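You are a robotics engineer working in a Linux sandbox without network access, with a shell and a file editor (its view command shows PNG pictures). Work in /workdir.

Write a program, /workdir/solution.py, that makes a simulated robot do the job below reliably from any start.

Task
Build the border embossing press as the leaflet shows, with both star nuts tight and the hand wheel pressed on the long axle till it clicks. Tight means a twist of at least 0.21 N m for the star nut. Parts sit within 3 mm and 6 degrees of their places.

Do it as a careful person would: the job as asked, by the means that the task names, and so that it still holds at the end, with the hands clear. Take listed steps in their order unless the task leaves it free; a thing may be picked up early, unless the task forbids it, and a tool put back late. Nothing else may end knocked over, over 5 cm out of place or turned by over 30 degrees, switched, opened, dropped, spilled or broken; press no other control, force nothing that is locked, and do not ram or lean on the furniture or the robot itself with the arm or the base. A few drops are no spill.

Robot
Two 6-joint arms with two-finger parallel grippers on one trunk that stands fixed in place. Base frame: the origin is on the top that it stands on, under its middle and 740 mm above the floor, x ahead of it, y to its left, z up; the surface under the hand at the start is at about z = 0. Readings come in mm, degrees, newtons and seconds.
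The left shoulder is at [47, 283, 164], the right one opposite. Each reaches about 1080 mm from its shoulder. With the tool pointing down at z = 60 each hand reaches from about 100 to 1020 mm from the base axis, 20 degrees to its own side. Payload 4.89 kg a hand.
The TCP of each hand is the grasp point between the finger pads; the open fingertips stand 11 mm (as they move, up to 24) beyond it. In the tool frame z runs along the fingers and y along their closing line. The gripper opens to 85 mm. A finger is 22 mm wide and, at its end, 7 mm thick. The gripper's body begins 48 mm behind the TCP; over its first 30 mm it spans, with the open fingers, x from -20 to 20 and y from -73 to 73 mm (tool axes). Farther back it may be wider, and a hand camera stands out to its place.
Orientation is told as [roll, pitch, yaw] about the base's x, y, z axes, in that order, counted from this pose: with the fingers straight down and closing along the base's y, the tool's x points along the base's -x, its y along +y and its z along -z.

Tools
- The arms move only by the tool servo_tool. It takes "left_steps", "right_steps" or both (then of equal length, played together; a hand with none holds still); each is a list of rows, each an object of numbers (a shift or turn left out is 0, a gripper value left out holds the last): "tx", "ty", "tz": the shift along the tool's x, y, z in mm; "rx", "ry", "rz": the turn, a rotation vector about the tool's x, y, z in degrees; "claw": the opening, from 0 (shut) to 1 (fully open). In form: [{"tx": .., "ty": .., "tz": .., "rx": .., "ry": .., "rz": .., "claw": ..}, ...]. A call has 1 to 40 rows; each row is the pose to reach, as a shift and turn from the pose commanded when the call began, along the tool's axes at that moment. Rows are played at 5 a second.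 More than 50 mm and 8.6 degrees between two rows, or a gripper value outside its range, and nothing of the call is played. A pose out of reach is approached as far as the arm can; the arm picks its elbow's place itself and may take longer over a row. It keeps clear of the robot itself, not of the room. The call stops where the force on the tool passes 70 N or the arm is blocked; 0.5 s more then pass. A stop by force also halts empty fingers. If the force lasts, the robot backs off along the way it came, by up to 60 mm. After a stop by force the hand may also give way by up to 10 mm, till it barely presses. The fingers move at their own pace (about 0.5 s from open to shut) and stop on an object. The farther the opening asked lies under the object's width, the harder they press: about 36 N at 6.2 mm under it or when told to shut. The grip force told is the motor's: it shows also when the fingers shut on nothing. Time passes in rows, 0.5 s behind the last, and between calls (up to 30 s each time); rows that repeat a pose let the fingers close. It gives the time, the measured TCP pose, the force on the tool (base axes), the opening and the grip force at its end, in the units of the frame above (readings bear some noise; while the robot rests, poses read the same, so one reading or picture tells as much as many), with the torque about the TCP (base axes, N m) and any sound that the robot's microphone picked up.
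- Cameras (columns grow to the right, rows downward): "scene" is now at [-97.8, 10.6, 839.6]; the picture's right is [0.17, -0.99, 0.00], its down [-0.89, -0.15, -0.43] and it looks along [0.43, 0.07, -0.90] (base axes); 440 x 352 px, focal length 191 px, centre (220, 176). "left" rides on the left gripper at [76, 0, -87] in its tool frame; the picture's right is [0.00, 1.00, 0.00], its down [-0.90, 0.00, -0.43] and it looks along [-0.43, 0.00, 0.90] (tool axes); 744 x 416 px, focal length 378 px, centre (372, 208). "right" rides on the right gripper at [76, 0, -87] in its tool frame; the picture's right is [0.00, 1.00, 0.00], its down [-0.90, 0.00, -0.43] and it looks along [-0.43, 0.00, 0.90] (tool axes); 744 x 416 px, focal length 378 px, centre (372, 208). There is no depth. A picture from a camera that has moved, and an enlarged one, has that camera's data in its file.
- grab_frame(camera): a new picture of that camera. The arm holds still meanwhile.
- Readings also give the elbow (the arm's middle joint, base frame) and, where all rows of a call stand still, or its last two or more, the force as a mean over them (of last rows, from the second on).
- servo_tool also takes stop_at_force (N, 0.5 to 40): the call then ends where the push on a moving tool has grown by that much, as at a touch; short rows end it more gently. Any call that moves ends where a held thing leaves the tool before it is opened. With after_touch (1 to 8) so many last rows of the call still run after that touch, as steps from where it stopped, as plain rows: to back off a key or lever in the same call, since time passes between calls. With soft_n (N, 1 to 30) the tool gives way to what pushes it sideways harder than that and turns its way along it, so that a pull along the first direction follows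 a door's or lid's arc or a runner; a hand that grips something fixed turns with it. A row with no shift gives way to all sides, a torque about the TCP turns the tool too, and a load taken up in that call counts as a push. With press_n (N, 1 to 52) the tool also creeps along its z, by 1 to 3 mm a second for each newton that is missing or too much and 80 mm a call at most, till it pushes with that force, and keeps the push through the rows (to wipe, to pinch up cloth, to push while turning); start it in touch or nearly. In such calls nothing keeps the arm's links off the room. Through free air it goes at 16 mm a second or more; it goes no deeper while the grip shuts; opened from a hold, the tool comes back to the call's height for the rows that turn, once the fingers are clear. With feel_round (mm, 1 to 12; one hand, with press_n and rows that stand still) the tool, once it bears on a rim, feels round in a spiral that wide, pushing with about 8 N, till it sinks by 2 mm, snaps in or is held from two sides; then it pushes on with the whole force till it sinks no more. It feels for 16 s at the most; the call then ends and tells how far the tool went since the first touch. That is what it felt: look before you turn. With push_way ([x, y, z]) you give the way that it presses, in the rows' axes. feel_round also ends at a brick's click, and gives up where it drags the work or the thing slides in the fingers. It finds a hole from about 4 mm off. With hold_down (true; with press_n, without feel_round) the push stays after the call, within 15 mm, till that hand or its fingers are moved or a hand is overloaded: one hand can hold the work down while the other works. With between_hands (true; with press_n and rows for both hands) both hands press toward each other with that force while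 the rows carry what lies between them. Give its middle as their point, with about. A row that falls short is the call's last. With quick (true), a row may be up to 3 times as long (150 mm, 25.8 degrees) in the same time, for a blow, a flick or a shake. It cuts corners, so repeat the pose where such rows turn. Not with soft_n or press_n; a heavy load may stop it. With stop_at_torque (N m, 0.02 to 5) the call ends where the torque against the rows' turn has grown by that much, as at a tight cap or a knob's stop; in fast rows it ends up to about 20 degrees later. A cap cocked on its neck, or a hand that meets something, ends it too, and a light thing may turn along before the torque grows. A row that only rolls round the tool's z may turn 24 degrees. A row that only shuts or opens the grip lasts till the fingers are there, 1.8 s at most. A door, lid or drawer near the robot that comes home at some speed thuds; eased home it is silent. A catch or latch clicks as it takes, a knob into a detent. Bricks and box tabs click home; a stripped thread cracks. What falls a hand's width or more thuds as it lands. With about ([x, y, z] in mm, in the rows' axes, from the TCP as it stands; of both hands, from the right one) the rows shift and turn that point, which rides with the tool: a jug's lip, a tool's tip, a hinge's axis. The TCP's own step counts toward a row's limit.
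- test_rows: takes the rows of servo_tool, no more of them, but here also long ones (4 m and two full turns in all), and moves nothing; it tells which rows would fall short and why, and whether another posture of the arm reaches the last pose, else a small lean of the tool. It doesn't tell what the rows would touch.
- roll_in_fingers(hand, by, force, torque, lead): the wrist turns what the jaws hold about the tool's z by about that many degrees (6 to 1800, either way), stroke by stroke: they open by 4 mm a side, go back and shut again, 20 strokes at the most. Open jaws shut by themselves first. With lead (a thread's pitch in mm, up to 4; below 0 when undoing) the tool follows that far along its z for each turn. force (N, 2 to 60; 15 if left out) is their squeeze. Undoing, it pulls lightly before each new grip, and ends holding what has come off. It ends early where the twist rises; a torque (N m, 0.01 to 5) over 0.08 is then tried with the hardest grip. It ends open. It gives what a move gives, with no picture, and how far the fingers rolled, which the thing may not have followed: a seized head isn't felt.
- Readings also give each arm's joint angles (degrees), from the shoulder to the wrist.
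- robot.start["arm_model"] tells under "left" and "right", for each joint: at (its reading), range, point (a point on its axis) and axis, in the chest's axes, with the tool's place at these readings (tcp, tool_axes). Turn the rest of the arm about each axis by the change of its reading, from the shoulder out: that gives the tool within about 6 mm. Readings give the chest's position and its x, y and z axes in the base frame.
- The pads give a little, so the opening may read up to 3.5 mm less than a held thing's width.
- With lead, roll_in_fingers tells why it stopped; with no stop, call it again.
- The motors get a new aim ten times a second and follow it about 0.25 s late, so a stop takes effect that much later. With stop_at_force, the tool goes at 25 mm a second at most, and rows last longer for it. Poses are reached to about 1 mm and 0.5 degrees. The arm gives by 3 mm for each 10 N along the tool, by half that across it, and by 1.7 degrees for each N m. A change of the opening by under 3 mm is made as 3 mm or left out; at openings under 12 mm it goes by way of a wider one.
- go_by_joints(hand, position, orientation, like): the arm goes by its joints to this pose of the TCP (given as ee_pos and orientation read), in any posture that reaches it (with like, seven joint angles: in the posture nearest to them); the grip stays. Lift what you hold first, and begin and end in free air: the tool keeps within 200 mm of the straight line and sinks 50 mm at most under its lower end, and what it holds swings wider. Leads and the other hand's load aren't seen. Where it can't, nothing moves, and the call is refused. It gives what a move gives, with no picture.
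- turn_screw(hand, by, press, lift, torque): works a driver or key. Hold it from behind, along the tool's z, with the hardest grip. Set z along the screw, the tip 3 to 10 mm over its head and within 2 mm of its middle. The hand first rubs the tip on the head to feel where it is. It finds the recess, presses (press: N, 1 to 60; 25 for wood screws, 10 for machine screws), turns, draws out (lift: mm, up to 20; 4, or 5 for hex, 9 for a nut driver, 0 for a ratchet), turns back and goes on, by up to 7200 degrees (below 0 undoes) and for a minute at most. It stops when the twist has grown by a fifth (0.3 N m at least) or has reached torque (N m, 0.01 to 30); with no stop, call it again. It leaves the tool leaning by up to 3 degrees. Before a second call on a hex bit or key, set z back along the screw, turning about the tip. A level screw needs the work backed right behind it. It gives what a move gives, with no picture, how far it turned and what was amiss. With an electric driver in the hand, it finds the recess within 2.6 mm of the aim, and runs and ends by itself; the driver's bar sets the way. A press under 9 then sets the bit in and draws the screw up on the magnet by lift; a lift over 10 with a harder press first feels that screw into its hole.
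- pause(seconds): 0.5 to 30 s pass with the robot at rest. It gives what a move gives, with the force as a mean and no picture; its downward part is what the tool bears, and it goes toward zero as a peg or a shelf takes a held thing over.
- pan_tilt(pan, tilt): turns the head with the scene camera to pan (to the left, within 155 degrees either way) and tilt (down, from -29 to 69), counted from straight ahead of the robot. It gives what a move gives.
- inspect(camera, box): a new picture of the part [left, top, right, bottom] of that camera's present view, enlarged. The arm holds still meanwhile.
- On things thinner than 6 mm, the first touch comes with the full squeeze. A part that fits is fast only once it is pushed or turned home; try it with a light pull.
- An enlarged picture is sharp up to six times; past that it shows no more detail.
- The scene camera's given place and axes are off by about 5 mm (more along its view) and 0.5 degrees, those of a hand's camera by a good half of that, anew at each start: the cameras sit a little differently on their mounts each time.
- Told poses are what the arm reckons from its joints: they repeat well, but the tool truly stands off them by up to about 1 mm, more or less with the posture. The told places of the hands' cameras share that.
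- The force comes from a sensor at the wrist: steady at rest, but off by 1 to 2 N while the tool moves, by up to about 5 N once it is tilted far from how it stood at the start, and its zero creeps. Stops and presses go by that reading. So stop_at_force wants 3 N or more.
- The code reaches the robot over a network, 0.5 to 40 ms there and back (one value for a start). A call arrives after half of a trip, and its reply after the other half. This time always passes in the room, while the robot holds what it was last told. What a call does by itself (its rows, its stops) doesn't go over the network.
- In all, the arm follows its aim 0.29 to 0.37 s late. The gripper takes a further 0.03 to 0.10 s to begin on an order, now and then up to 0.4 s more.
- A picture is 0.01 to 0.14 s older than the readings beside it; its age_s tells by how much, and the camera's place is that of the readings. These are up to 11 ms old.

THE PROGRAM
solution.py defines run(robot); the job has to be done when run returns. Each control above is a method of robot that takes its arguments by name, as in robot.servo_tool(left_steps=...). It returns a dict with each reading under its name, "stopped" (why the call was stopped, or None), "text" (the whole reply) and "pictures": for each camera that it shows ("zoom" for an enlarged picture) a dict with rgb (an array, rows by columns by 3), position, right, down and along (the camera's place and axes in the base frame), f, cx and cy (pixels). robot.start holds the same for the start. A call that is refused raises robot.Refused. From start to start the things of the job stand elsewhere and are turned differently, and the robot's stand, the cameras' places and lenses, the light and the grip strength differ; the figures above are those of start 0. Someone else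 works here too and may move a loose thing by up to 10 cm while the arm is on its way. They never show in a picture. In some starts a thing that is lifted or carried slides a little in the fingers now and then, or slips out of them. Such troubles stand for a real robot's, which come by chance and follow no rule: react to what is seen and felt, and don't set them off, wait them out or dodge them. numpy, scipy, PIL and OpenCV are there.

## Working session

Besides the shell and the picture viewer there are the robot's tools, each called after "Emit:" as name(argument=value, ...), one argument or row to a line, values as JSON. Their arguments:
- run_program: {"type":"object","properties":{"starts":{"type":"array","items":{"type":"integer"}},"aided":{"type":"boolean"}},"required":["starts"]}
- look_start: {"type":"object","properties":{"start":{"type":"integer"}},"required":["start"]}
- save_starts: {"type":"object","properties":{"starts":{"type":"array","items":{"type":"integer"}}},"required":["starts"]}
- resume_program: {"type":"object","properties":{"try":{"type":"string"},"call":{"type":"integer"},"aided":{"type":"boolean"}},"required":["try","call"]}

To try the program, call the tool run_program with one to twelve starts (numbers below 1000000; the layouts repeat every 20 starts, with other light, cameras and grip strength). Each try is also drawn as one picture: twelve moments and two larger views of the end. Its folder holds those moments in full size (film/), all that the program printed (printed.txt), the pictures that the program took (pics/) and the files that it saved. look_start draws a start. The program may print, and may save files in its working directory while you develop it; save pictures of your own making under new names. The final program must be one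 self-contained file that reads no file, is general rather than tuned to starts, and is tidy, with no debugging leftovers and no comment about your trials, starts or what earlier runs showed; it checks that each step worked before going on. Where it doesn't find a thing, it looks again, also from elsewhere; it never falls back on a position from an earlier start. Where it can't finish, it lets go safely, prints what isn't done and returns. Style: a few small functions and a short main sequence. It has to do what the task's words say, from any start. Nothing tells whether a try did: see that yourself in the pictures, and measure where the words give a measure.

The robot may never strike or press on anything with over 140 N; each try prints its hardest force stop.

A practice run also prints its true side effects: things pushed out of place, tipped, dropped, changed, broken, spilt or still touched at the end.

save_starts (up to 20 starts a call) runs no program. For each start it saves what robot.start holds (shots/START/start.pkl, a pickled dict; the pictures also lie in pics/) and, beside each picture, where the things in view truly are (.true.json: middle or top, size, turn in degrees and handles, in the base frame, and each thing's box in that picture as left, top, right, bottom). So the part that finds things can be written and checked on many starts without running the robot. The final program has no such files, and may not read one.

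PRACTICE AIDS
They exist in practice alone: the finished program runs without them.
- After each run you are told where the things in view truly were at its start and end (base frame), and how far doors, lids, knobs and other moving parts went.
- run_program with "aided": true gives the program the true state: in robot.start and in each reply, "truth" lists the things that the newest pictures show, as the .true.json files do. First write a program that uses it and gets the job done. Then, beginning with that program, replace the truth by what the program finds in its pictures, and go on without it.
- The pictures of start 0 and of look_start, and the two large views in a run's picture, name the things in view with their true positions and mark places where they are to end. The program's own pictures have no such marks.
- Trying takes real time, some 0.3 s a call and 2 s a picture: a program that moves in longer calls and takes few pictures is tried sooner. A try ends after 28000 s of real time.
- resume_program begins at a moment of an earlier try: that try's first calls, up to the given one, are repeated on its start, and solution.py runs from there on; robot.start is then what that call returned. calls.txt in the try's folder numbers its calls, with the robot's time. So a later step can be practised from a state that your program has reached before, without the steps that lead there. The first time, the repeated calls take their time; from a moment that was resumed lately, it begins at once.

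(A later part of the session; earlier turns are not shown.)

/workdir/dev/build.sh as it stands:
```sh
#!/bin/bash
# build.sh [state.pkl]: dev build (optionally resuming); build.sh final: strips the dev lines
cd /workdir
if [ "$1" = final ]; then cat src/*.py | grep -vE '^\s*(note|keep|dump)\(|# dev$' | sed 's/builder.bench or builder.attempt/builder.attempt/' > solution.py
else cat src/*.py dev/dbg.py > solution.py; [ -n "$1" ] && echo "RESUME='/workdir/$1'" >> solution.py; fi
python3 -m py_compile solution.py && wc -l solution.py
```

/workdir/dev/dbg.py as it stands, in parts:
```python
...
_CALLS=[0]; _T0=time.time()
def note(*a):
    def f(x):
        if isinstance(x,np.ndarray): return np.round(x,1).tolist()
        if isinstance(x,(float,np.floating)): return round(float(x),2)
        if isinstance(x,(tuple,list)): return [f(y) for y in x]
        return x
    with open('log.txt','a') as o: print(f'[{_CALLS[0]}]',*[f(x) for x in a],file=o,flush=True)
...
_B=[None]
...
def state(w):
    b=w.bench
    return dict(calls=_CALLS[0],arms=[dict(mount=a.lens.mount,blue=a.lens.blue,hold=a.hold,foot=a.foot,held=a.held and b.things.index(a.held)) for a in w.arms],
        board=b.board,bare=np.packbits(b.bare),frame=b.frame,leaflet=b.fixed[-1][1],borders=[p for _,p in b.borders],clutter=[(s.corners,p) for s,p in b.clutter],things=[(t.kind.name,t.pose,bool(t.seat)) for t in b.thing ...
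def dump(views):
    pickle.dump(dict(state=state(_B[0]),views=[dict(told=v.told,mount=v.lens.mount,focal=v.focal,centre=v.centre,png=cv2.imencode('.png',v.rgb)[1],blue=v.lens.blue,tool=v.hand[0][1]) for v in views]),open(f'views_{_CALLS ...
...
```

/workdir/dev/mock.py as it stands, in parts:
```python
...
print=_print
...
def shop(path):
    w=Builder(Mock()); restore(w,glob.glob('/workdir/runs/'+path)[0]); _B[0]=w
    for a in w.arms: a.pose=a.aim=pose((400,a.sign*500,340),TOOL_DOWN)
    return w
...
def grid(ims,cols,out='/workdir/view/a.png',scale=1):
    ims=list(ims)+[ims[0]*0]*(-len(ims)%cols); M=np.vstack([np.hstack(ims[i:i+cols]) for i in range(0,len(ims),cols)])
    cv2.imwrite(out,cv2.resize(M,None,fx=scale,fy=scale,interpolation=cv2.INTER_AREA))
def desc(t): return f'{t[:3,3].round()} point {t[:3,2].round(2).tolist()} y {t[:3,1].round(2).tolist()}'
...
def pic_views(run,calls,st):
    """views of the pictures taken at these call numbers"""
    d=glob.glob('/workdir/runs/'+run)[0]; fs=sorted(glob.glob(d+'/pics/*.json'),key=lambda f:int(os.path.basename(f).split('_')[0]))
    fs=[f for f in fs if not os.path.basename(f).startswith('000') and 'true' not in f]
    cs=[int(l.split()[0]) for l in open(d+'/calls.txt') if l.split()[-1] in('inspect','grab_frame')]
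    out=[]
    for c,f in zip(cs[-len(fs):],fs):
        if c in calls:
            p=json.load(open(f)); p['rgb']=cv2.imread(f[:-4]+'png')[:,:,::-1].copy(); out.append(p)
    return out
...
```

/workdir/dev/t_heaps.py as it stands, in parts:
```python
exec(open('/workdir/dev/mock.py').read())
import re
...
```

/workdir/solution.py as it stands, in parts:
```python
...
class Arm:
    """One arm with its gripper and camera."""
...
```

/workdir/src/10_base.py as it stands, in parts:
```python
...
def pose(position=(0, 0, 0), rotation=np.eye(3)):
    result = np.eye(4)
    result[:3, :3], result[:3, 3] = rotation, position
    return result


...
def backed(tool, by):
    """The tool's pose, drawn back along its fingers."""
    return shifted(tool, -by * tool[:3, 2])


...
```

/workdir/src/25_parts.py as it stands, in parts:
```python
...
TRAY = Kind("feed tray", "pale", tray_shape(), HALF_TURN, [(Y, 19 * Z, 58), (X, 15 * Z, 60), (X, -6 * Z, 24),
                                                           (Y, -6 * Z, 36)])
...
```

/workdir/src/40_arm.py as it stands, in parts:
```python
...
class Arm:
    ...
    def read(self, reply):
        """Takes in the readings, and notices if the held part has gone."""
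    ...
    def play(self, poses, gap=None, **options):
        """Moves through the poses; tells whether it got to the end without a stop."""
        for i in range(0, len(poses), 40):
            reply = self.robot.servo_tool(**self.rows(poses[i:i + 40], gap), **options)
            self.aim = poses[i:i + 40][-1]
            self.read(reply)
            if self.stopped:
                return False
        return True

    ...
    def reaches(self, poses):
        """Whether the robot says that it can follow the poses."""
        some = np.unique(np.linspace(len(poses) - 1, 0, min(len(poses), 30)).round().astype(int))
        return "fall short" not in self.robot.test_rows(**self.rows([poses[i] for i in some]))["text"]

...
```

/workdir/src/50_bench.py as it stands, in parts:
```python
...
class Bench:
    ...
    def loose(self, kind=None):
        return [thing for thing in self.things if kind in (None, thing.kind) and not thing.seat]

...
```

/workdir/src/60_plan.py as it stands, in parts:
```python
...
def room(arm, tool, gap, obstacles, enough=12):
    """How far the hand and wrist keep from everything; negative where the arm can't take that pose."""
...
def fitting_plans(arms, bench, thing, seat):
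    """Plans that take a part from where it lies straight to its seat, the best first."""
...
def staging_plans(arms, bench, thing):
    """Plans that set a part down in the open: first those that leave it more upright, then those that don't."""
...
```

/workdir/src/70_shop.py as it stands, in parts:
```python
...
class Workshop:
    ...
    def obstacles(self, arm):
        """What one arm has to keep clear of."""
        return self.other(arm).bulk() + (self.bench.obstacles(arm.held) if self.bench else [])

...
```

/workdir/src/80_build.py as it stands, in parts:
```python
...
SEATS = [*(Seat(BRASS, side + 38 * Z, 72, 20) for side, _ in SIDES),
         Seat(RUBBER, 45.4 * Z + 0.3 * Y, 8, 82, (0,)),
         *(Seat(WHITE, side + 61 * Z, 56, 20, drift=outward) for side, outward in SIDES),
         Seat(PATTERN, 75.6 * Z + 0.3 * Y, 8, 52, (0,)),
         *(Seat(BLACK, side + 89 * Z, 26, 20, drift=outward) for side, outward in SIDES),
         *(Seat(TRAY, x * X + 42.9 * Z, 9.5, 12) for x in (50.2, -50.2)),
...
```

Emit:
run_program(
  starts=[120,121,122,123,124,125,126,127,128,129],
)

```text
start 120: the program ran to its end; ended at 1439 s after 657 calls; force stops 0; side effects: none; picture: runs/041_start120/film.png
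truly, at the start (base frame, mm): brass block middle [290.0, 185.0, 17.0], turned -93.0 degrees; white block middle [269.0, -58.0, 24.0], turned -64.0 degrees; white block middle [283.0, -160.0, 24.0], turned 161.0 degrees; black block middle [223.0, 291.0, 22.0], turned 176.0 degrees; black block middle [200.0, -195.0, 22.0], turned 129.0 degrees; rubber roller middle [440.0, 256.0, 24.0], turned 180.0 degrees; pattern roller middle [370.0, 265.0, 24.0], turned -180.0 degrees; top plate middle [440.0, -175.0, 21.0], turned -90.0 degrees; feed tray middle [330.0, -286.0, 34.0], turned 6.0 degrees; feed tray middle [300.0, 384.0, 34.0], turned -19.0 degrees; hand wheel middle [251.0, -294.0, 32.0], turned -141.0 degrees; star nut middle [469.0, -44.0, 17.0], turned -40.0 degrees; press leaflet middle [624.0, 102.0, 133.0], turned -91.0 degrees; teal ribbon reel middle [670.0, -450.0, 10.0], turned 90.0 degrees; gold ribbon reel middle [646.0, -554.0, 30.0], turned 90.0 degrees; pink ribbon reel middle [650.0, -550.0, 10.0], turned 90.0 degrees
truly, at the end (base frame, mm): brass block middle [354.0, 104.0, 47.0], turned -90.0 degrees; white block middle [354.0, 104.0, 70.0], turned -90.0 degrees; white block middle [354.0, -3.0, 70.0], turned 90.0 degrees; black block middle [354.0, -2.0, 98.0], turned -90.0 degrees; black block middle [355.0, 104.0, 98.0], turned 90.0 degrees; rubber roller middle [355.0, 43.0, 55.0], turned -180.0 degrees; pattern roller middle [355.0, 51.0, 85.0], turned -180.0 degrees; top plate middle [355.0, 51.0, 116.0], turned -90.0 degrees; feed tray middle [404.0, 50.0, 52.0], turned 90.0 degrees; feed tray middle [305.0, 51.0, 52.0], turned -90.0 degrees; hand wheel middle [355.0, -26.0, 55.0], turned 0.0 degrees; star nut middle [374.0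, 104.0, 128.0], turned -37.0 degrees; star nut middle [334.0, -3.0, 128.0], turned 40.0 degrees; napkin middle [381.0, 611.0, 27.0], its own corners [[279.0, 717.0, 45.0], [317.0, 580.0, 0.0], [472.0, 515.0, 8.0], [531.0, 596.0, 15.0]], 23% lying open; gold ribbon reel middle [646.0, -554.0, 30.0], turned 90.0 degrees; pink ribbon reel middle [650.0, -550.0, 10.0], turned 90.0 degrees
Hitch: the black block has moved.
Hitch: the black block was not where it had been.
The press is built.

start 121: the program ran to its end; ended at 1448 s after 629 calls; force stops 0; side effects: none; picture: runs/041_start121/film.png
truly, at the start (base frame, mm): brass block middle [290.0, -135.0, 17.0], turned -87.0 degrees; white block middle [206.0, 149.0, 24.0], turned -37.0 degrees; white block middle [238.0, -125.0, 24.0], turned -40.0 degrees; black block middle [161.0, 231.0, 19.0], turned -83.0 degrees; rubber roller middle [440.0, 206.0, 24.0], turned 180.0 degrees; pattern roller middle [370.0, 215.0, 24.0], turned -180.0 degrees; top plate middle [440.0, -225.0, 21.0], turned -90.0 degrees; feed tray middle [360.0, -371.0, 34.0], turned 143.0 degrees; feed tray middle [436.0, 380.0, 34.0], turned 146.0 degrees; hand wheel middle [251.0, -344.0, 32.0], turned -141.0 degrees; press leaflet middle [633.0, -15.0, 133.0], turned -90.0 degrees; teal ribbon reel middle [670.0, -500.0, 10.0], turned 90.0 degrees; gold ribbon reel middle [646.0, -604.0, 30.0], turned 90.0 degrees; pink ribbon reel middle [650.0, -600.0, 10.0], turned 90.0 degrees; press frame middle [355.0, 0.0, 70.0], turned -90.0 degrees; blue project board middle [335.0, 0.0, 9.0], turned -90.0 degrees
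truly, at the end (base frame, mm): brass block middle [355.0, 54.0, 47.0], turned -90.0 degrees; white block middle [355.0, 54.0, 70.0], turned -90.0 degrees; white block middle [354.0, -53.0, 70.0], turned -90.0 degrees; black block middle [354.0, 54.0, 98.0], turned 90.0 degrees; black block middle [355.0, -53.0, 98.0], turned -90.0 degrees; rubber roller middle [355.0, -8.0, 55.0], turned -180.0 degrees; pattern roller middle [355.0, 0.0, 85.0], turned 180.0 degrees; top plate middle [355.0, 0.0, 116.0], turned -90.0 degrees; feed tray middle [405.0, 0.0, 52.0], turned 90.0 degrees; feed tray middle [305.0, 0.0, 52.0], turned 90.0 degrees; hand wheel middle [355.0, -77.0, 55.0], turned 0.0 degrees; star nut middle [375.0, 53.0, 128.0], turned -72.0 degrees; star nut middle [335.0, -53.0, 128.0], turned 13.0 degrees; napkin middle [380.0, 561.0, 27.0], its own corners [[279.0, 667.0, 45.0], [317.0, 530.0, 0.0], [472.0, 466.0, 8.0], [531.0, 547.0, 15.0]], 23% lying open; gold ribbon reel middle [646.0, -604.0, 30.0], turned 90.0 degrees; patterned paper pad middle [615.0, 640.0, 5.0], turned -83.0 degrees
The press is built.

start 122: the program ran to its end; ended at 1580 s after 710 calls; force stops 0; side effects: none; picture: runs/041_start122/film.png
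truly, at the start (base frame, mm): white block middle [193.0, 227.0, 24.0], turned -49.0 degrees; white block middle [198.0, -68.0, 24.0], turned 49.0 degrees; black block middle [265.0, 261.0, 22.0], turned -17.0 degrees; black block middle [195.0, -169.0, 22.0], turned 53.0 degrees; rubber roller middle [440.0, 256.0, 24.0], turned 180.0 degrees; pattern roller middle [370.0, 265.0, 24.0], turned -180.0 degrees; top plate middle [440.0, -175.0, 21.0], turned -90.0 degrees; feed tray middle [356.0, -336.0, 34.0], turned -70.0 degrees; feed tray middle [331.0, 420.0, 34.0], turned 10.0 degrees; hand wheel middle [251.0, -294.0, 32.0], turned -141.0 degrees; press leaflet middle [621.0, 71.0, 133.0], turned -91.0 degrees; teal ribbon reel middle [670.0, -450.0, 10.0], turned 90.0 degrees; patterned paper pad middle [615.0, 690.0, 5.0], turned -83.0 degrees; gold ribbon reel middle [646.0, -554.0, 30.0], turned 90.0 degrees; napkin middle [381.0, 611.0, 27.0], its own corners [[279.0, 717.0, 45.0], [317.0, 580.0, 0.0], [472.0, 515.0, 8.0], [531.0, 596.0, 15.0]], 23% lying open; pink ribbon reel middle [650.0, -550.0, 10.0], turned 90.0 degrees
truly, at the end (base frame, mm): white block middle [354.0, 104.0, 70.0], turned -90.0 degrees; white block middle [354.0, -3.0, 70.0], turned 90.0 degrees; black block middle [355.0, 104.0, 98.0], turned -90.0 degrees; black block middle [355.0, -2.0, 98.0], turned 90.0 degrees; rubber roller middle [354.0, 43.0, 55.0], turned 0.0 degrees; pattern roller middle [354.0, 50.0, 85.0], turned 0.0 degrees; top plate middle [354.0, 50.0, 116.0], turned -90.0 degrees; feed tray middle [305.0, 51.0, 52.0], turned -90.0 degrees; feed tray middle [404.0, 51.0, 52.0], turned -90.0 degrees; hand wheel middle [354.0, -26.0, 55.0], turned 0.0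 degrees; star nut middle [374.0, 104.0, 128.0], turned 26.0 degrees; star nut middle [335.0, -2.0, 128.0], turned 90.0 degrees; napkin middle [381.0, 611.0, 27.0], its own corners [[279.0, 717.0, 45.0], [317.0, 580.0, 0.0], [472.0, 515.0, 8.0], [531.0, 596.0, 15.0]], 23% lying open; gold ribbon reel middle [646.0, -554.0, 30.0], turned 90.0 degrees; pink ribbon reel middle [650.0, -550.0, 10.0], turned 90.0 degrees; teal ribbon reel middle [670.0, -450.0, 10.0], turned 90.0 degrees
Hitch: the brass block has moved.
Hitch: the brass block was not where it had been.
The press is built.

start 123: the program ran to its end; ended at 1483 s after 659 calls; force stops 0; side effects: none; picture: runs/041_start123/film.png
truly, at the start (base frame, mm): brass block middle [371.0, 363.0, 17.0], turned 33.0 degrees; brass block middle [394.0, -184.0, 17.0], turned 138.0 degrees; white block middle [302.0, 269.0, 24.0], turned -18.0 degrees; white block middle [237.0, -21.0, 24.0], turned 99.0 degrees; black block middle [237.0, 312.0, 22.0], turned -97.0 degrees; black block middle [282.0, -300.0, 19.0], turned -34.0 degrees; rubber roller middle [490.0, 306.0, 24.0], turned 180.0 degrees; pattern roller middle [420.0, 315.0, 24.0], turned -180.0 degrees; top plate middle [490.0, -125.0, 21.0], turned -90.0 degrees; feed tray middle [445.0, -245.0, 34.0], turned -90.0 degrees; feed tray middle [477.0, 444.0, 34.0], turned -132.0 degrees; hand wheel middle [301.0, -244.0, 32.0], turned -141.0 degrees; star nut middle [377.0, -53.0, 17.0], turned 37.0 degrees; star nut middle [379.0, -249.0, 17.0], turned 50.0 degrees; press leaflet middle [674.0, 98.0, 133.0], turned -88.0 degrees; press frame middle [405.0, 100.0, 70.0], turned -90.0 degrees
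truly, at the end (base frame, mm): brass block middle [405.0, 154.0, 47.0], turned 90.0 degrees; white block middle [404.0, 154.0, 70.0], turned -90.0 degrees; white block middle [405.0, 47.0, 70.0], turned 90.0 degrees; black block middle [404.0, 154.0, 98.0], turned -89.0 degrees; black block middle [404.0, 47.0, 98.0], turned -90.0 degrees; rubber roller middle [405.0, 93.0, 55.0], turned 0.0 degrees; pattern roller middle [405.0, 101.0, 85.0], turned -180.0 degrees; top plate middle [405.0, 101.0, 116.0], turned -90.0 degrees; feed tray middle [454.0, 101.0, 52.0], turned -90.0 degrees; feed tray middle [355.0, 101.0, 52.0], turned -90.0 degrees; hand wheel middle [405.0, 24.0, 55.0], turned 1.0 degrees; star nut middle [424.0, 154.0, 128.0], turned 42.0 degrees; star nut middle [385.0, 47.0, 128.0], turned 63.0 degrees; napkin middle [431.0, 661.0, 27.0], its own corners [[329.0, 767.0, 45.0], [367.0, 630.0, 0.0], [522.0, 565.0, 8.0], [581.0, 646.0, 15.0]], 23% lying open; gold ribbon reel middle [696.0, -504.0, 30.0], turned 90.0 degrees; pink ribbon reel middle [700.0, -500.0, 10.0], turned 90.0 degrees
The press is built.

start 124: the program ran to its end; ended at 1535 s after 701 calls; force stops 0; side effects: none; picture: runs/041_start124/film.png
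truly, at the start (base frame, mm): brass block middle [391.0, 375.0, 17.0], turned -172.0 degrees; white block middle [279.0, -117.0, 24.0], turned 101.0 degrees; white block middle [281.0, -190.0, 24.0], turned -176.0 degrees; black block middle [272.0, 252.0, 22.0], turned 134.0 degrees; black block middle [305.0, -301.0, 22.0], turned 21.0 degrees; rubber roller middle [490.0, 206.0, 24.0], turned 180.0 degrees; pattern roller middle [420.0, 215.0, 24.0], turned -180.0 degrees; top plate middle [490.0, -225.0, 21.0], turned -90.0 degrees; feed tray middle [497.0, -369.0, 34.0], turned 80.0 degrees; feed tray middle [497.0, 333.0, 34.0], turned -115.0 degrees; hand wheel middle [301.0, -344.0, 32.0], turned -141.0 degrees; press leaflet middle [677.0, -38.0, 133.0], turned -90.0 degrees; teal ribbon reel middle [720.0, -500.0, 10.0], turned 90.0 degrees; press frame middle [405.0, 0.0, 70.0], turned -90.0 degrees; gold ribbon reel middle [696.0, -604.0, 30.0], turned 90.0 degrees; blue project board middle [385.0, 0.0, 9.0], turned -90.0 degrees
truly, at the end (base frame, mm): brass block middle [405.0, 54.0, 47.0], turned 90.0 degrees; white block middle [405.0, 54.0, 70.0], turned 90.0 degrees; white block middle [405.0, -53.0, 70.0], turned 90.0 degrees; black block middle [405.0, 53.0, 98.0], turned 90.0 degrees; black block middle [405.0, -53.0, 98.0], turned 90.0 degrees; rubber roller middle [405.0, -8.0, 55.0], turned -180.0 degrees; pattern roller middle [405.0, 0.0, 85.0], turned -180.0 degrees; top plate middle [404.0, 0.0, 116.0], turned -91.0 degrees; feed tray middle [354.0, 0.0, 52.0], turned 90.0 degrees; feed tray middle [454.0, 0.0, 52.0], turned -90.0 degrees; hand wheel middle [405.0, -77.0, 55.0], turned 0.0 degrees; star nut middle [425.0,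 53.0, 128.0], turned 40.0 degrees; star nut middle [384.0, -53.0, 128.0], turned -97.0 degrees; napkin middle [431.0, 561.0, 27.0], its own corners [[329.0, 667.0, 45.0], [367.0, 530.0, 0.0], [522.0, 465.0, 8.0], [581.0, 546.0, 15.0]], 23% lying open; gold ribbon reel middle [696.0, -604.0, 30.0], turned 90.0 degrees; patterned paper pad middle [665.0, 640.0, 5.0], turned -83.0 degrees
Hitch: the brass block has slipped.
Hitch: the fingers missed the brass block.
Hitch: the brass block was not where it had been.
The press is built.

start 125: the program ran to its end; ended at 1562 s after 698 calls; force stops 0; side effects: none; picture: runs/041_start125/film.png
truly, at the start (base frame, mm): brass block middle [524.0, 389.0, 17.0], turned 110.0 degrees; white block middle [216.0, 148.0, 20.0], turned 80.0 degrees; white block middle [232.0, -137.0, 24.0], turned 127.0 degrees; black block middle [298.0, 350.0, 22.0], turned 39.0 degrees; rubber roller middle [490.0, 206.0, 24.0], turned 180.0 degrees; pattern roller middle [420.0, 215.0, 24.0], turned -180.0 degrees; top plate middle [490.0, -225.0, 21.0], turned -90.0 degrees; feed tray middle [546.0, -360.0, 34.0], turned -179.0 degrees; feed tray middle [388.0, 333.0, 34.0], turned -23.0 degrees; hand wheel middle [301.0, -344.0, 32.0], turned -141.0 degrees; star nut middle [529.0, -62.0, 17.0], turned 28.0 degrees; press leaflet middle [665.0, -40.0, 133.0], turned -90.0 degrees; teal ribbon reel middle [720.0, -500.0, 10.0], turned 90.0 degrees; press frame middle [405.0, 0.0, 70.0], turned -90.0 degrees
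truly, at the end (base frame, mm): brass block middle [405.0, 54.0, 47.0], turned 90.0 degrees; white block middle [405.0, 54.0, 70.0], turned 90.0 degrees; white block middle [405.0, -52.0, 70.0], turned 90.0 degrees; black block middle [405.0, 54.0, 98.0], turned -90.0 degrees; black block middle [405.0, -53.0, 98.0], turned -90.0 degrees; rubber roller middle [404.0, -7.0, 55.0], turned 0.0 degrees; pattern roller middle [405.0, 1.0, 85.0], turned 0.0 degrees; top plate middle [405.0, 1.0, 116.0], turned -90.0 degrees; feed tray middle [355.0, 0.0, 52.0], turned -90.0 degrees; feed tray middle [455.0, 1.0, 52.0], turned -90.0 degrees; hand wheel middle [404.0, -76.0, 55.0], turned 0.0 degrees; star nut middle [425.0, 53.0, 128.0], turned -43.0 degrees; star nut middle [385.0, -53.0, 128.0], turned 164.0 degrees; napkin middle [431.0, 561.0, 27.0], its own corners [[329.0, 667.0, 45.0], [367.0, 530.0, 0.0], [522.0, 465.0, 8.0], [581.0, 546.0, 15.0]], 23% lying open; gold ribbon reel middle [696.0, -604.0, 30.0], turned 90.0 degrees; patterned paper pad middle [665.0, 640.0, 5.0], turned -83.0 degrees
Hitch: the brass block has moved.
Hitch: the brass block was not where it had been.
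The press is built.

start 126: the program ran to its end; ended at 1555 s after 715 calls; force stops 0; side effects: none; picture: runs/041_start126/film.png
truly, at the start (base frame, mm): brass block middle [345.0, 247.0, 17.0], turned 101.0 degrees; brass block middle [389.0, -198.0, 17.0], turned -20.0 degrees; white block middle [248.0, 215.0, 24.0], turned -106.0 degrees; white block middle [259.0, -62.0, 24.0], turned 76.0 degrees; black block middle [287.0, 339.0, 22.0], turned -126.0 degrees; black block middle [237.0, -399.0, 13.0], turned -140.0 degrees; rubber roller middle [490.0, 256.0, 24.0], turned 180.0 degrees; pattern roller middle [420.0, 265.0, 24.0], turned -180.0 degrees; top plate middle [490.0, -175.0, 21.0], turned -90.0 degrees; feed tray middle [399.0, -307.0, 34.0], turned -170.0 degrees; feed tray middle [495.0, 414.0, 34.0], turned 176.0 degrees; hand wheel middle [301.0, -294.0, 32.0], turned -141.0 degrees; star nut middle [528.0, -76.0, 17.0], turned 168.0 degrees; star nut middle [565.0, -217.0, 13.0], turned -108.0 degrees; press leaflet middle [672.0, 62.0, 133.0], turned -90.0 degrees; press frame middle [405.0, 50.0, 70.0], turned -90.0 degrees
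truly, at the end (base frame, mm): brass block middle [405.0, 104.0, 47.0], turned 90.0 degrees; white block middle [405.0, 104.0, 70.0], turned -90.0 degrees; white block middle [404.0, -2.0, 70.0], turned 90.0 degrees; black block middle [405.0, 104.0, 98.0], turned -90.0 degrees; black block middle [405.0, -3.0, 98.0], turned 89.0 degrees; rubber roller middle [404.0, 42.0, 55.0], turned 0.0 degrees; pattern roller middle [405.0, 50.0, 85.0], turned 180.0 degrees; top plate middle [405.0, 50.0, 116.0], turned -90.0 degrees; feed tray middle [454.0, 50.0, 52.0], turned -90.0 degrees; feed tray middle [354.0, 50.0, 52.0], turned 90.0 degrees; hand wheel middle [405.0, -27.0, 55.0], turned 1.0 degrees; star nut middle [425.0, 103.0, 128.0], turned 128.0 degrees; star nut middle [384.0, -3.0, 128.0], turned -40.0 degrees; napkin middle [431.0, 611.0, 27.0], its own corners [[329.0, 717.0, 45.0], [367.0, 580.0, 0.0], [522.0, 515.0, 8.0], [581.0, 596.0, 15.0]], 23% lying open; gold ribbon reel middle [696.0, -554.0, 30.0], turned 90.0 degrees; pink ribbon reel middle [700.0, -550.0, 10.0], turned 90.0 degrees
Hitch: the feed tray has slipped.
The press is built.

start 127: the program ran to its end; ended at 3372 s after 1475 calls; force stops 0; side effects: press frame was pushed out of place; picture: runs/041_start127/film.png
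truly, at the start (base frame, mm): brass block middle [290.0, 335.0, 17.0], turned -93.0 degrees; white block middle [219.0, 82.0, 24.0], turned 46.0 degrees; black block middle [271.0, 532.0, 22.0], turned 24.0 degrees; black block middle [188.0, -229.0, 13.0], turned 34.0 degrees; rubber roller middle [440.0, 406.0, 24.0], turned 180.0 degrees; pattern roller middle [370.0, 415.0, 24.0], turned -180.0 degrees; top plate middle [440.0, -25.0, 21.0], turned -90.0 degrees; feed tray middle [417.0, -182.0, 34.0], turned 95.0 degrees; feed tray middle [543.0, 521.0, 21.0], turned -79.0 degrees; hand wheel middle [251.0, -144.0, 32.0], turned -141.0 degrees; star nut middle [377.0, 87.0, 17.0], turned -157.0 degrees; press leaflet middle [619.0, 154.0, 133.0], turned -89.0 degrees; napkin middle [381.0, 761.0, 27.0], its own corners [[279.0, 867.0, 45.0], [317.0, 730.0, 0.0], [472.0, 665.0, 8.0], [531.0, 746.0, 15.0]], 23% lying open; press frame middle [355.0, 200.0, 70.0], turned -90.0 degrees; blue project board middle [335.0, 200.0, 9.0], turned -90.0 degrees; teal ribbon reel middle [670.0, -300.0, 10.0], turned 90.0 degrees
truly, at the end (base frame, mm): brass block middle [393.0, 264.0, 47.0], turned 131.0 degrees; brass block middle [462.0, 183.0, 47.0], turned 131.0 degrees; white block middle [463.0, 184.0, 70.0], turned -49.0 degrees; white block middle [393.0, 264.0, 70.0], turned 131.0 degrees; black block middle [393.0, 264.0, 98.0], turned -49.0 degrees; black block middle [462.0, 183.0, 98.0], turned -49.0 degrees; rubber roller middle [434.0, 216.0, 55.0], turned 40.0 degrees; pattern roller middle [428.0, 225.0, 85.0], turned 41.0 degrees; top plate middle [440.0, -25.0, 21.0], turned -90.0 degrees; feed tray middle [417.0, -182.0, 34.0], turned 95.0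 degrees; feed tray middle [343.0, -22.0, 34.0], turned -150.0 degrees; hand wheel middle [251.0, -144.0, 32.0], turned -144.0 degrees; gold ribbon reel middle [646.0, -404.0, 30.0], turned 90.0 degrees; napkin middle [381.0, 761.0, 27.0], its own corners [[279.0, 867.0, 45.0], [317.0, 730.0, 0.0], [472.0, 665.0, 8.0], [531.0, 746.0, 15.0]], 23% lying open; press frame middle [428.0, 223.0, 70.0], turned -49.0 degrees; pink ribbon reel middle [650.0, -400.0, 10.0], turned 90.0 degrees
Hitch: the left hand can't get out of the way.
Hitch: the pattern roller was not where it had been.
Hitch: the white block was not where it had been.
Hitch: the brass block was not where it had been.
Hitch: the fingers missed the brass block.
Hitch: the brass block has moved.
Hitch: the fingers missed the brass block.
Hitch: the fingers missed the brass block.
Hitch: the fingers missed the brass block.
Hitch: the fingers missed the brass block.
Hitch: the brass block has moved.
Hitch: the fingers missed the brass block.
Not done: brass block, brass block, rubber roller, white block, white block, pattern roller, black block, black block, feed tray, feed tray, top plate, star nut, star nut, hand wheel.

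start 128: the program ran to its end; ended at 1618 s after 730 calls; force stops 0; side effects: none; picture: runs/041_start128/film.png
truly, at the start (base frame, mm): brass block middle [350.0, 268.0, 17.0], turned 79.0 degrees; brass block middle [541.0, -207.0, 17.0], turned -51.0 degrees; white block middle [257.0, 346.0, 24.0], turned -118.0 degrees; white block middle [177.0, 274.0, 15.0], turned -6.0 degrees; black block middle [316.0, 452.0, 22.0], turned 29.0 degrees; black block middle [233.0, -94.0, 22.0], turned 23.0 degrees; rubber roller middle [490.0, 356.0, 24.0], turned 180.0 degrees; pattern roller middle [420.0, 365.0, 24.0], turned -180.0 degrees; top plate middle [490.0, -75.0, 21.0], turned -90.0 degrees; feed tray middle [427.0, -237.0, 34.0], turned -54.0 degrees; feed tray middle [379.0, 479.0, 34.0], turned -1.0 degrees; hand wheel middle [301.0, -194.0, 32.0], turned -141.0 degrees; star nut middle [527.0, 120.0, 17.0], turned -60.0 degrees; star nut middle [368.0, -161.0, 17.0], turned 43.0 degrees; press leaflet middle [671.0, 159.0, 133.0], turned -89.0 degrees; napkin middle [431.0, 711.0, 27.0], its own corners [[329.0, 817.0, 45.0], [367.0, 680.0, 0.0], [522.0, 615.0, 8.0], [581.0, 696.0, 15.0]], 23% lying open
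truly, at the end (base frame, mm): brass block middle [405.0, 204.0, 47.0], turned 90.0 degrees; brass block middle [405.0, 97.0, 47.0], turned -90.0 degrees; white block middle [404.0, 204.0, 70.0], turned -90.0 degrees; white block middle [405.0, 97.0, 70.0], turned -90.0 degrees; black block middle [405.0, 204.0, 98.0], turned -90.0 degrees; black block middle [404.0, 97.0, 98.0], turned 90.0 degrees; rubber roller middle [405.0, 142.0, 55.0], turned -180.0 degrees; pattern roller middle [405.0, 150.0, 85.0], turned -180.0 degrees; top plate middle [404.0, 150.0, 116.0], turned -90.0 degrees; feed tray middle [355.0, 151.0, 52.0], turned -90.0 degrees; feed tray middle [455.0, 150.0, 52.0], turned -90.0 degrees; hand wheel middle [405.0, 73.0, 55.0], turned 1.0 degrees; star nut middle [424.0, 203.0, 128.0], turned -51.0 degrees; star nut middle [385.0, 97.0, 128.0], turned 30.0 degrees; napkin middle [431.0, 711.0, 27.0], its own corners [[329.0, 817.0, 45.0], [367.0, 680.0, 0.0], [522.0, 615.0, 8.0], [581.0, 696.0, 15.0]], 23% lying open; gold ribbon reel middle [696.0, -454.0, 30.0], turned 90.0 degrees
Hitch: the brass block has moved.
Hitch: the brass block was not where it had been.
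Hitch: the black block has slipped.
Hitch: the star nut has slipped.
The press is built.

start 129: the program ran to its end; ended at 1516 s after 687 calls; force stops 0; side effects: none; picture: runs/041_start129/film.png
truly, at the start (base frame, mm): brass block middle [538.0, 384.0, 17.0], turned -57.0 degrees; brass block middle [340.0, -85.0, 17.0], turned -87.0 degrees; white block middle [232.0, 165.0, 24.0], turned -102.0 degrees; white block middle [181.0, -66.0, 15.0], turned -90.0 degrees; black block middle [320.0, 296.0, 22.0], turned 6.0 degrees; black block middle [230.0, -182.0, 22.0], turned -49.0 degrees; rubber roller middle [490.0, 256.0, 24.0], turned 180.0 degrees; pattern roller middle [420.0, 265.0, 24.0], turned -180.0 degrees; top plate middle [490.0, -175.0, 21.0], turned -90.0 degrees; feed tray middle [523.0, -379.0, 21.0], turned 40.0 degrees; feed tray middle [424.0, 457.0, 30.0], turned 52.0 degrees; hand wheel middle [301.0, -294.0, 32.0], turned -141.0 degrees; star nut middle [392.0, -80.0, 17.0], turned -4.0 degrees; star nut middle [384.0, -230.0, 17.0], turned -166.0 degrees; press leaflet middle [669.0, 68.0, 133.0], turned -91.0 degrees; press frame middle [405.0, 50.0, 70.0], turned -90.0 degrees
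truly, at the end (base frame, mm): brass block middle [404.0, -2.0, 47.0], turned -90.0 degrees; brass block middle [404.0, 104.0, 47.0], turned -90.0 degrees; white block middle [404.0, 104.0, 70.0], turned -90.0 degrees; white block middle [405.0, -3.0, 70.0], turned -90.0 degrees; black block middle [404.0, 104.0, 98.0], turned 90.0 degrees; black block middle [405.0, -3.0, 98.0], turned -90.0 degrees; rubber roller middle [404.0, 43.0, 55.0], turned 0.0 degrees; pattern roller middle [405.0, 52.0, 85.0], turned -180.0 degrees; top plate middle [404.0, 51.0, 116.0], turned -90.0 degrees; feed tray middle [354.0, 50.0, 52.0], turned 91.0 degrees; feed tray middle [454.0, 51.0, 52.0], turned 90.0 degrees; hand wheel middle [404.0, -26.0, 55.0], turned 0.0 degrees; star nut middle [424.0, 104.0, 128.0], turned -27.0 degrees; star nut middle [385.0, -3.0, 128.0], turned -172.0 degrees; napkin middle [431.0, 611.0, 27.0], its own corners [[329.0, 717.0, 45.0], [367.0, 580.0, 0.0], [522.0, 515.0, 8.0], [581.0, 596.0, 15.0]], 23% lying open; gold ribbon reel middle [696.0, -554.0, 30.0], turned 90.0 degrees
Hitch: the black block has slipped.
The press is built.
```

View /workdir/runs/041_start127/film.png

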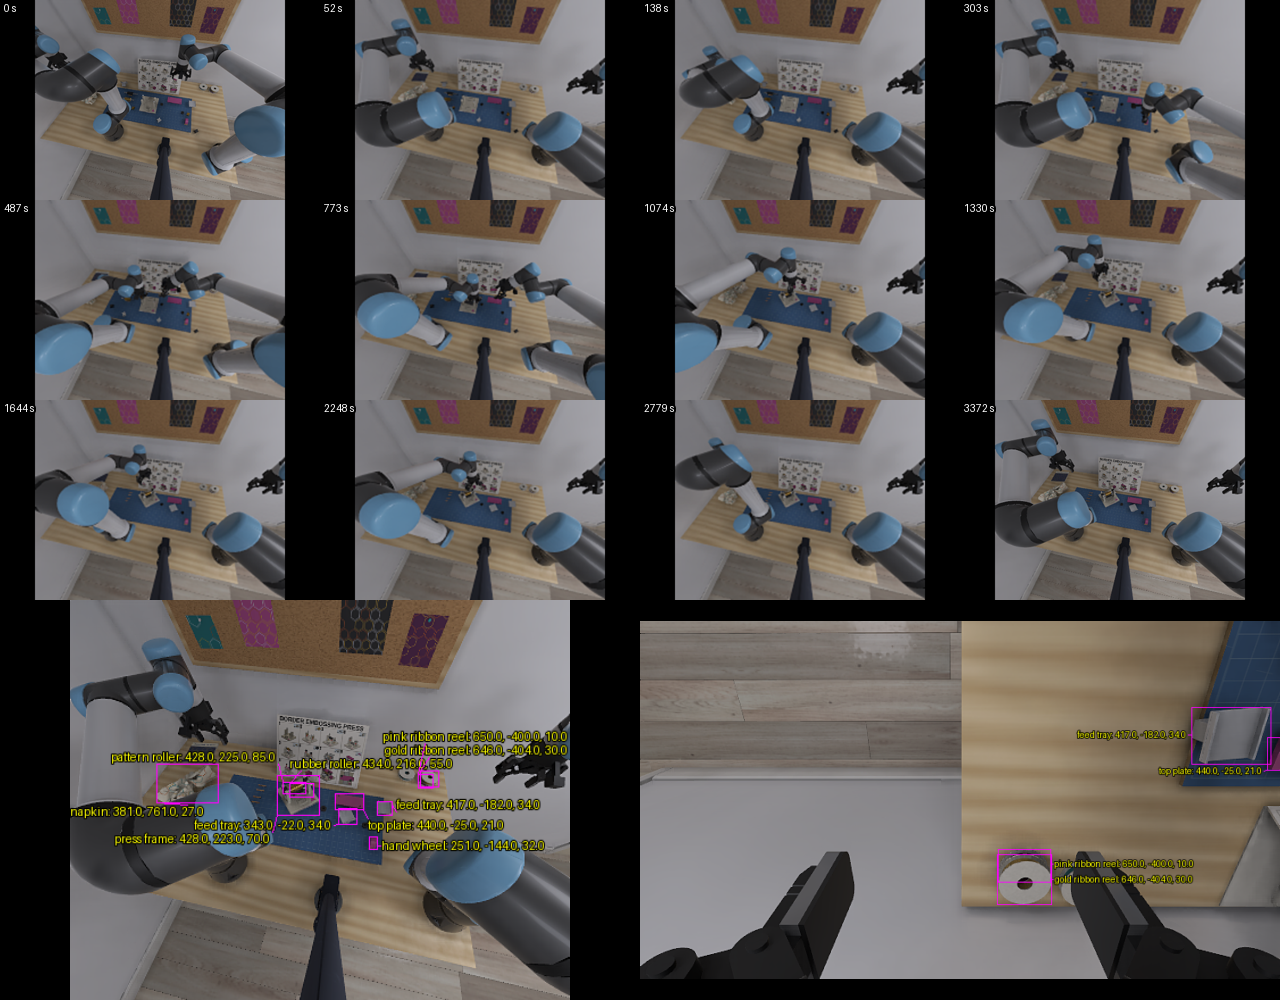

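```bash
cd /workdir; ls runs/041_start127 runs/041_start127/film; ls runs/041_start127/pics | wc -l; cat runs/041_start127/printed.txt; awk '{print $1,$2,$4}' runs/041_start127/calls.txt | sed -n '300,470p' | tr '\n' ';' | sed 's/servo_tool/S/g; s/test_rows/t/g; s/inspect/I/g'
```

```text
runs/041_start127:
calls.txt
film
film.png
pics
printed.txt
solution.py

runs/041_start127/film:
00_0s.png
01_52s.png
02_138s.png
03_303s.png
04_487s.png
05_773s.png
06_1074s.png
07_1330s.png
08_1644s.png
09_2248s.png
10_2779s.png
11_3372s.png
828
Hitch: the left hand can't get out of the way.
Hitch: the pattern roller was not where it had been.
Hitch: the white block was not where it had been.
Hitch: the brass block was not where it had been.
Hitch: the fingers missed the brass block.
Hitch: the brass block has moved.
Hitch: the fingers missed the brass block.
Hitch: the fingers missed the brass block.
Hitch: the fingers missed the brass block.
Hitch: the fingers missed the brass block.
Hitch: the brass block has moved.
Hitch: the fingers missed the brass block.
Not done: brass block, brass block, rubber roller, white block, white block, pattern roller, black block, black block, feed tray, feed tray, top plate, star nut, star nut, hand wheel.
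300 623.9 t;301 627.7 S;302 627.7 t;303 629.5 S;304 629.5 I;305 629.6 t;306 635.6 S;307 635.6 I;308 650.6 t;309 656.8 S;310 656.9 I;311 658.3 S;312 661.1 S;313 662.3 S;314 663.1 S;315 665.9 S;316 666.0 t;317 672.2 S;318 674.7 S;319 675.7 S;320 677.1 S;321 677.3 t;322 679.3 S;323 679.3 I;324 679.4 t;325 683.8 S;326 683.8 I;327 687.8 t;328 691.8 S;329 691.8 I;330 693.2 S;331 696.0 S;332 697.2 S;333 698.6 S;334 701.4 S;335 701.5 t;336 703.7 S;337 704.0 t;338 707.8 S;339 708.8 pause;340 708.8 I;341 708.9 I;342 712.3 S;343 713.3 S;344 714.3 pause;345 714.3 I;346 714.3 I;347 719.6 S;348 720.6 S;349 722.0 S;350 722.0 I;351 722.0 I;352 723.9 t;353 727.7 S;354 727.8 t;355 729.8 S;356 729.8 I;357 729.9 t;358 734.3 S;359 734.3 I;360 739.4 t;361 741.1 S;362 741.2 I;363 742.6 S;364 745.4 S;365 746.6 S;366 748.0 S;367 750.8 S;368 751.0 t;369 756.0 S;370 756.2 t;371 760.0 S;372 761.0 pause;373 761.0 I;374 761.0 I;375 764.5 S;376 765.5 S;377 766.5 S;378 767.5 pause;379 767.5 I;380 767.6 I;381 773.0 S;382 774.0 S;383 775.4 S;384 775.4 I;385 775.4 I;386 777.6 t;387 781.4 S;388 782.4 S;389 782.4 t;390 784.6 S;391 784.6 I;392 784.7 t;393 789.1 S;394 789.1 I;395 792.9 t;396 798.9 S;397 798.9 I;398 800.3 S;399 803.3 S;400 804.5 S;401 805.3 S;402 808.1 S;403 808.3 t;404 815.9 S;405 816.3 t;406 820.1 S;407 821.1 pause;408 821.1 I;409 821.1 I;410 825.4 S;411 826.4 S;412 827.4 pause;413 827.4 I;414 827.5 I;415 830.6 S;416 832.2 S;417 833.2 S;418 834.6 S;419 834.6 I;420 834.6 I;421 836.1 t;422 839.9 S;423 840.0 t;424 848.6 S;425 848.6 I;426 848.7 t;427 856.5 S;428 856.5 I;429 860.7 t;430 866.5 S;431 866.5 I;432 867.8 S;433 870.6 S;434 871.8 S;435 872.6 S;436 875.5 S;437 875.7 t;438 882.7 S;439 883.0 t;440 887.2 S;441 888.2 S;442 889.2 pause;443 889.2 I;444 889.2 I;445 892.4 S;446 893.4 pause;447 893.4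 I;448 893.4 I;449 897.3 S;450 898.3 S;451 899.7 S;452 899.7 I;453 899.8 I;454 901.4 t;455 903.8 S;456 903.8 t;457 909.6 S;458 909.6 I;459 909.7 t;460 916.7 S;461 916.7 I;462 927.9 t;463 929.7 S;464 929.7 I;465 931.0 S;466 933.8 S;467 935.0 S;468 935.8 S;469 938.6 S;470 938.8 t;
```

```bash
cd /workdir; awk '{print $1,$2,$4}' runs/041_start127/calls.txt | sed -n '470,540p' | tr '\n' ';' | sed 's/servo_tool/S/g; s/test_rows/t/g; s/inspect/I/g'; cat > /tmp/t.py <<'E'
exec(open('/workdir/dev/mock.py').read())
calls=[c for c in range(450,520)]
d='/workdir/runs/041_start127'
cs=[int(l.split()[0]) for l in open(d+'/calls.txt') if l.split()[-1] in('inspect','grab_frame')]
cs=[c for c in cs if c in calls]
ps=pic_views('041_start127',calls,None); ims=[]
for c,p in zip(cs,ps):
    im=cv2.resize(p['rgb'][:,:,::-1].copy(),(496,277)); cv2.putText(im,f"{c} {np.round(p['position']).astype(int).tolist()}",(5,20),0,.6,(0,0,255),2); ims.append(im)
grid(ims[:20],4)
E
OMP_NUM_THREADS=1 python3 /tmp/t.py
```

```text
470 938.8 t;471 945.0 S;472 945.2 t;473 949.4 S;474 950.5 pause;475 950.5 I;476 950.5 I;477 953.5 S;478 954.5 S;479 955.5 S;480 956.5 S;481 957.5 pause;482 957.5 I;483 957.5 I;484 959.9 S;485 960.9 S;486 961.9 S;487 964.1 S;488 965.1 S;489 966.5 S;490 966.5 I;491 966.6 I;492 968.2 t;493 972.4 S;494 973.4 S;495 973.4 t;496 978.4 S;497 978.4 I;498 978.5 t;499 982.9 S;500 982.9 I;501 986.3 t;502 990.1 S;503 990.1 I;504 991.4 S;505 994.2 S;506 995.2 S;507 996.0 S;508 998.8 S;509 999.2 t;510 1004.8 S;511 1007.4 S;512 1008.4 S;513 1009.8 S;514 1012.3 t;515 1016.9 S;516 1016.9 I;517 1016.9 t;518 1020.5 S;519 1020.5 I;520 1020.6 t;521 1026.8 S;522 1026.8 I;523 1027.0 t;524 1031.4 S;525 1031.5 t;526 1036.7 S;527 1036.7 I;528 1043.5 t;529 1048.7 S;530 1048.7 t;531 1051.1 S;532 1051.1 I;533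 1051.2 t;534 1055.6 S;535 1055.6 I;536 1073.6 t;537 1078.0 S;538 1078.0 I;539 1078.1 t;540 1082.5 S;
```

View /workdir/view/a.png

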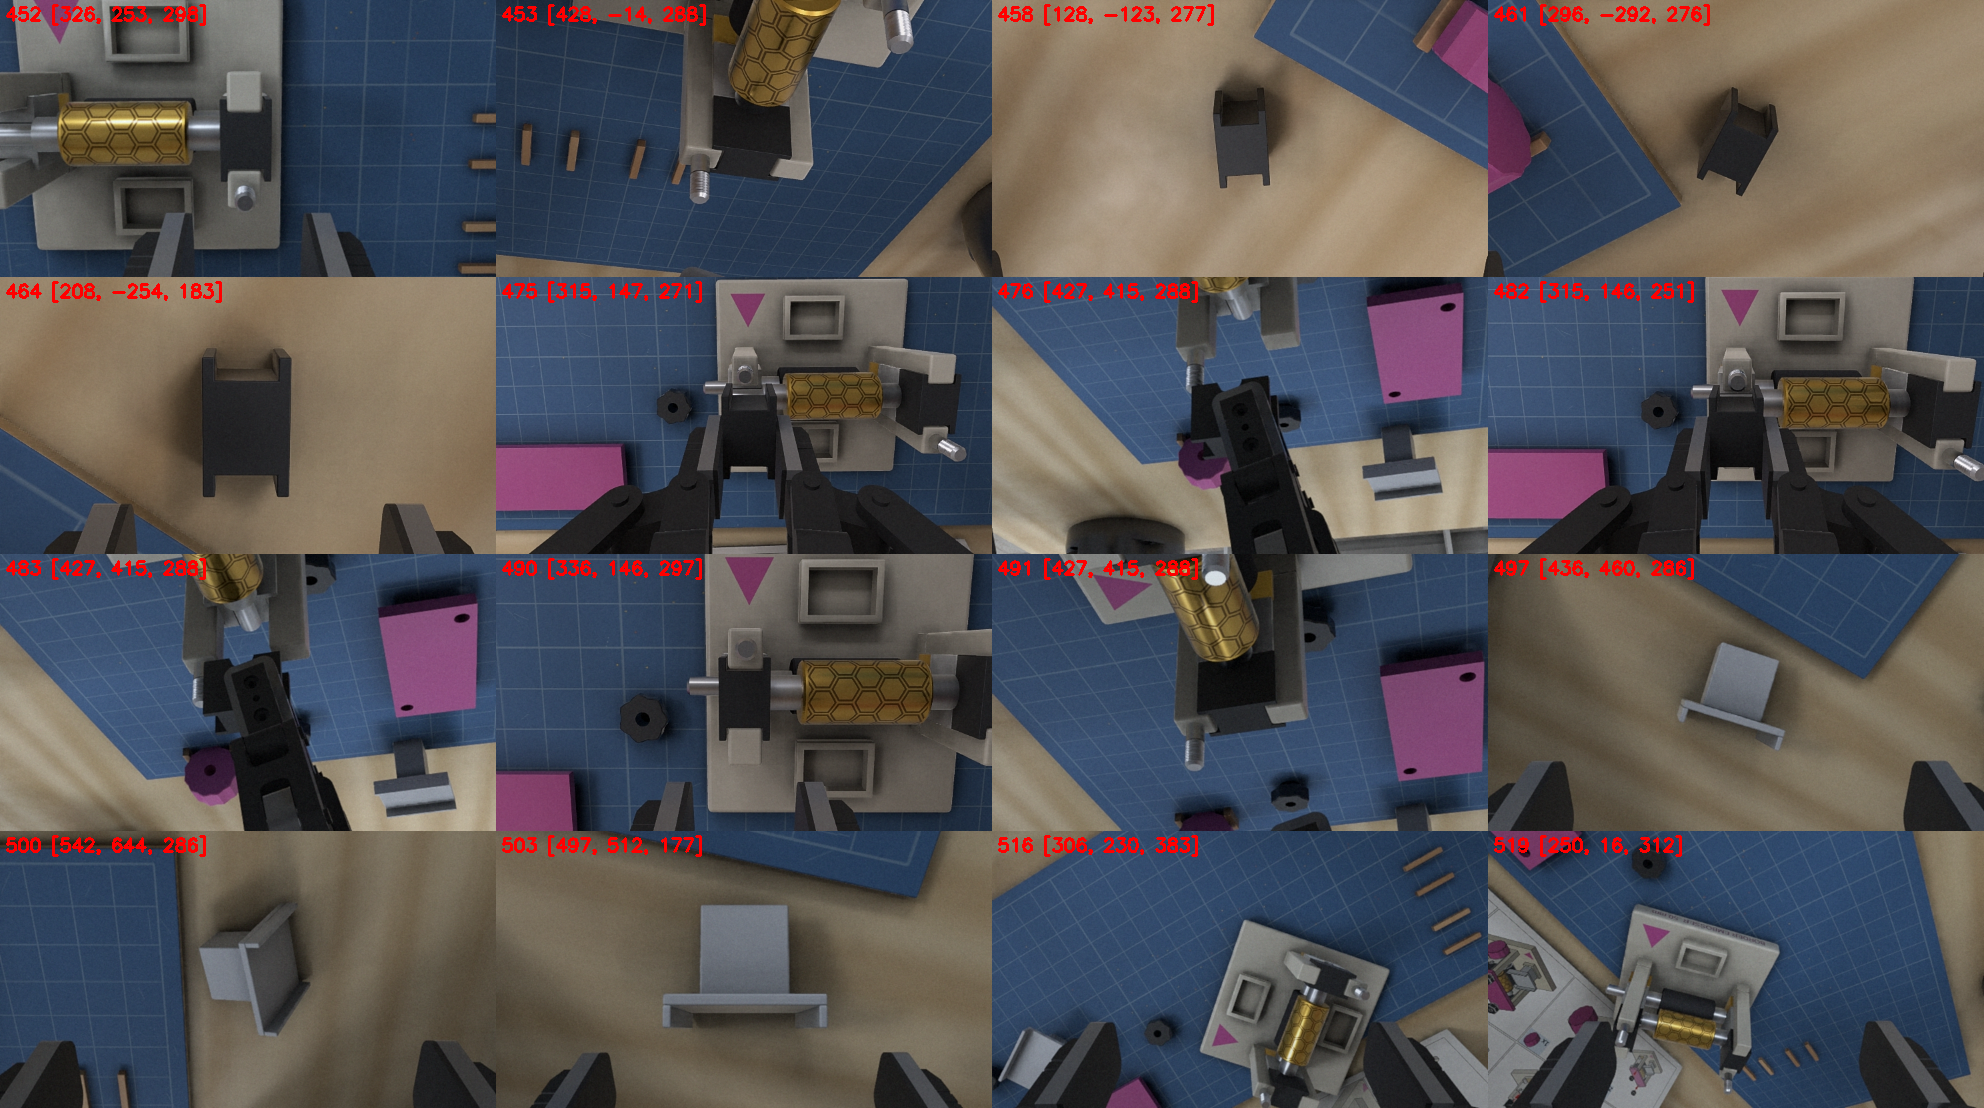

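```bash
cd /workdir; ls -d runs/*start{7,27,47,67,87} 2>/dev/null; ls runs/038_start87 | grep state; cat > /tmp/t.py <<'E'
exec(open('/workdir/dev/mock.py').read())
w=shop('038_start87/state_8.pkl'); b=w.bench
print([ (t.kind.name,t.pose[:3,3].round().tolist()) for t in b.loose()])
t=[t for t in b.loose(TRAY) if t.pose[1,3]>300][0]; print(desc(t.pose))
print([p.arm.side for p in itertools.islice(fitting_plans(w.arms,b,t,SEATS[8]),3)])
obs=b.obstacles(t)
for p in itertools.islice(staging_plans(w.arms,b,t),4):
    tool=p.goal@p.grasp.hold
    print(p.arm.side,desc(p.tool),'|',desc(tool),[round(room(p.arm,backed(tool,by),p.grasp.width+9,obs,100),1) for by in (0,30,50,80)])
E
OMP_NUM_THREADS=1 python3 /tmp/t.py
```

```text
runs/007_start7
runs/021_start7
runs/023_start7
runs/024_start27
runs/038_start87
state_1.pkl
state_10.pkl
state_11.pkl
state_12.pkl
state_13.pkl
state_14.pkl
state_2.pkl
state_3.pkl
state_4.pkl
state_5.pkl
state_6.pkl
state_7.pkl
state_8.pkl
state_9.pkl
[('feed tray', [417.0, -183.0, 35.0]), ('top plate', [440.0, -26.0, 22.0]), ('feed tray', [541.0, 520.0, 25.0]), ('hand wheel', [251.0, -145.0, 33.0]), ('star nut', [328.0, -109.0, 15.0]), ('star nut', [377.0, 87.0, 16.0])]
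[541. 520.  25.] point [0.88, 0.19, 0.43] y [0.2, -0.98, 0.01]
[]
left [558. 523.  39.] point [-0.07, -0.02, -1.0] y [-0.2, 0.98, -0.01] | [298.   7.  56.] point [0.75, -0.43, -0.5] y [0.5, 0.87, 0.0] [np.float64(5.1), np.float64(15.9), np.float64(22.1), np.float64(37.3)]
left [558. 523.  39.] point [-0.07, -0.02, -1.0] y [-0.2, 0.98, -0.01] | [298.   7.  56.] point [0.75, -0.43, -0.5] y [0.5, 0.87, 0.0] [np.float64(5.1), np.float64(15.9), np.float64(22.1), np.float64(37.3)]
left [558. 523.  41.] point [-0.07, -0.02, -1.0] y [-0.2, 0.98, -0.01] | [296.   7.  57.] point [0.75, -0.43, -0.5] y [0.5, 0.87, 0.0] [np.float64(6.1), np.float64(16.1), np.float64(24.0), np.float64(45.6)]
left [558. 523.  41.] point [-0.07, -0.02, -1.0] y [-0.2, 0.98, -0.01] | [296.   7.  57.] point [0.75, -0.43, -0.5] y [0.5, 0.87, 0.0] [np.float64(6.1), np.float64(16.1), np.float64(24.0), np.float64(45.6)]
```

```bash
cd /workdir; dev/build.sh; cat >> solution.py <<'E'
_play=Arm.play
def play(self,poses,gap=None,**o):
    r=_play(self,poses,gap,**o)
    if 505<_CALLS[0]<518:
        note('MOVE',self.side,len(poses),self.pose[:3,3],self.pose[:3,2]*100,self.force,self.stopped); pickle.dump((poses,state(_B[0])),open(f'move_{_CALLS[0]}.pkl','wb'))
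    if _CALLS[0]>520: raise SystemExit
    return r
Arm.play=play
E
```

```text
2143 solution.py
```

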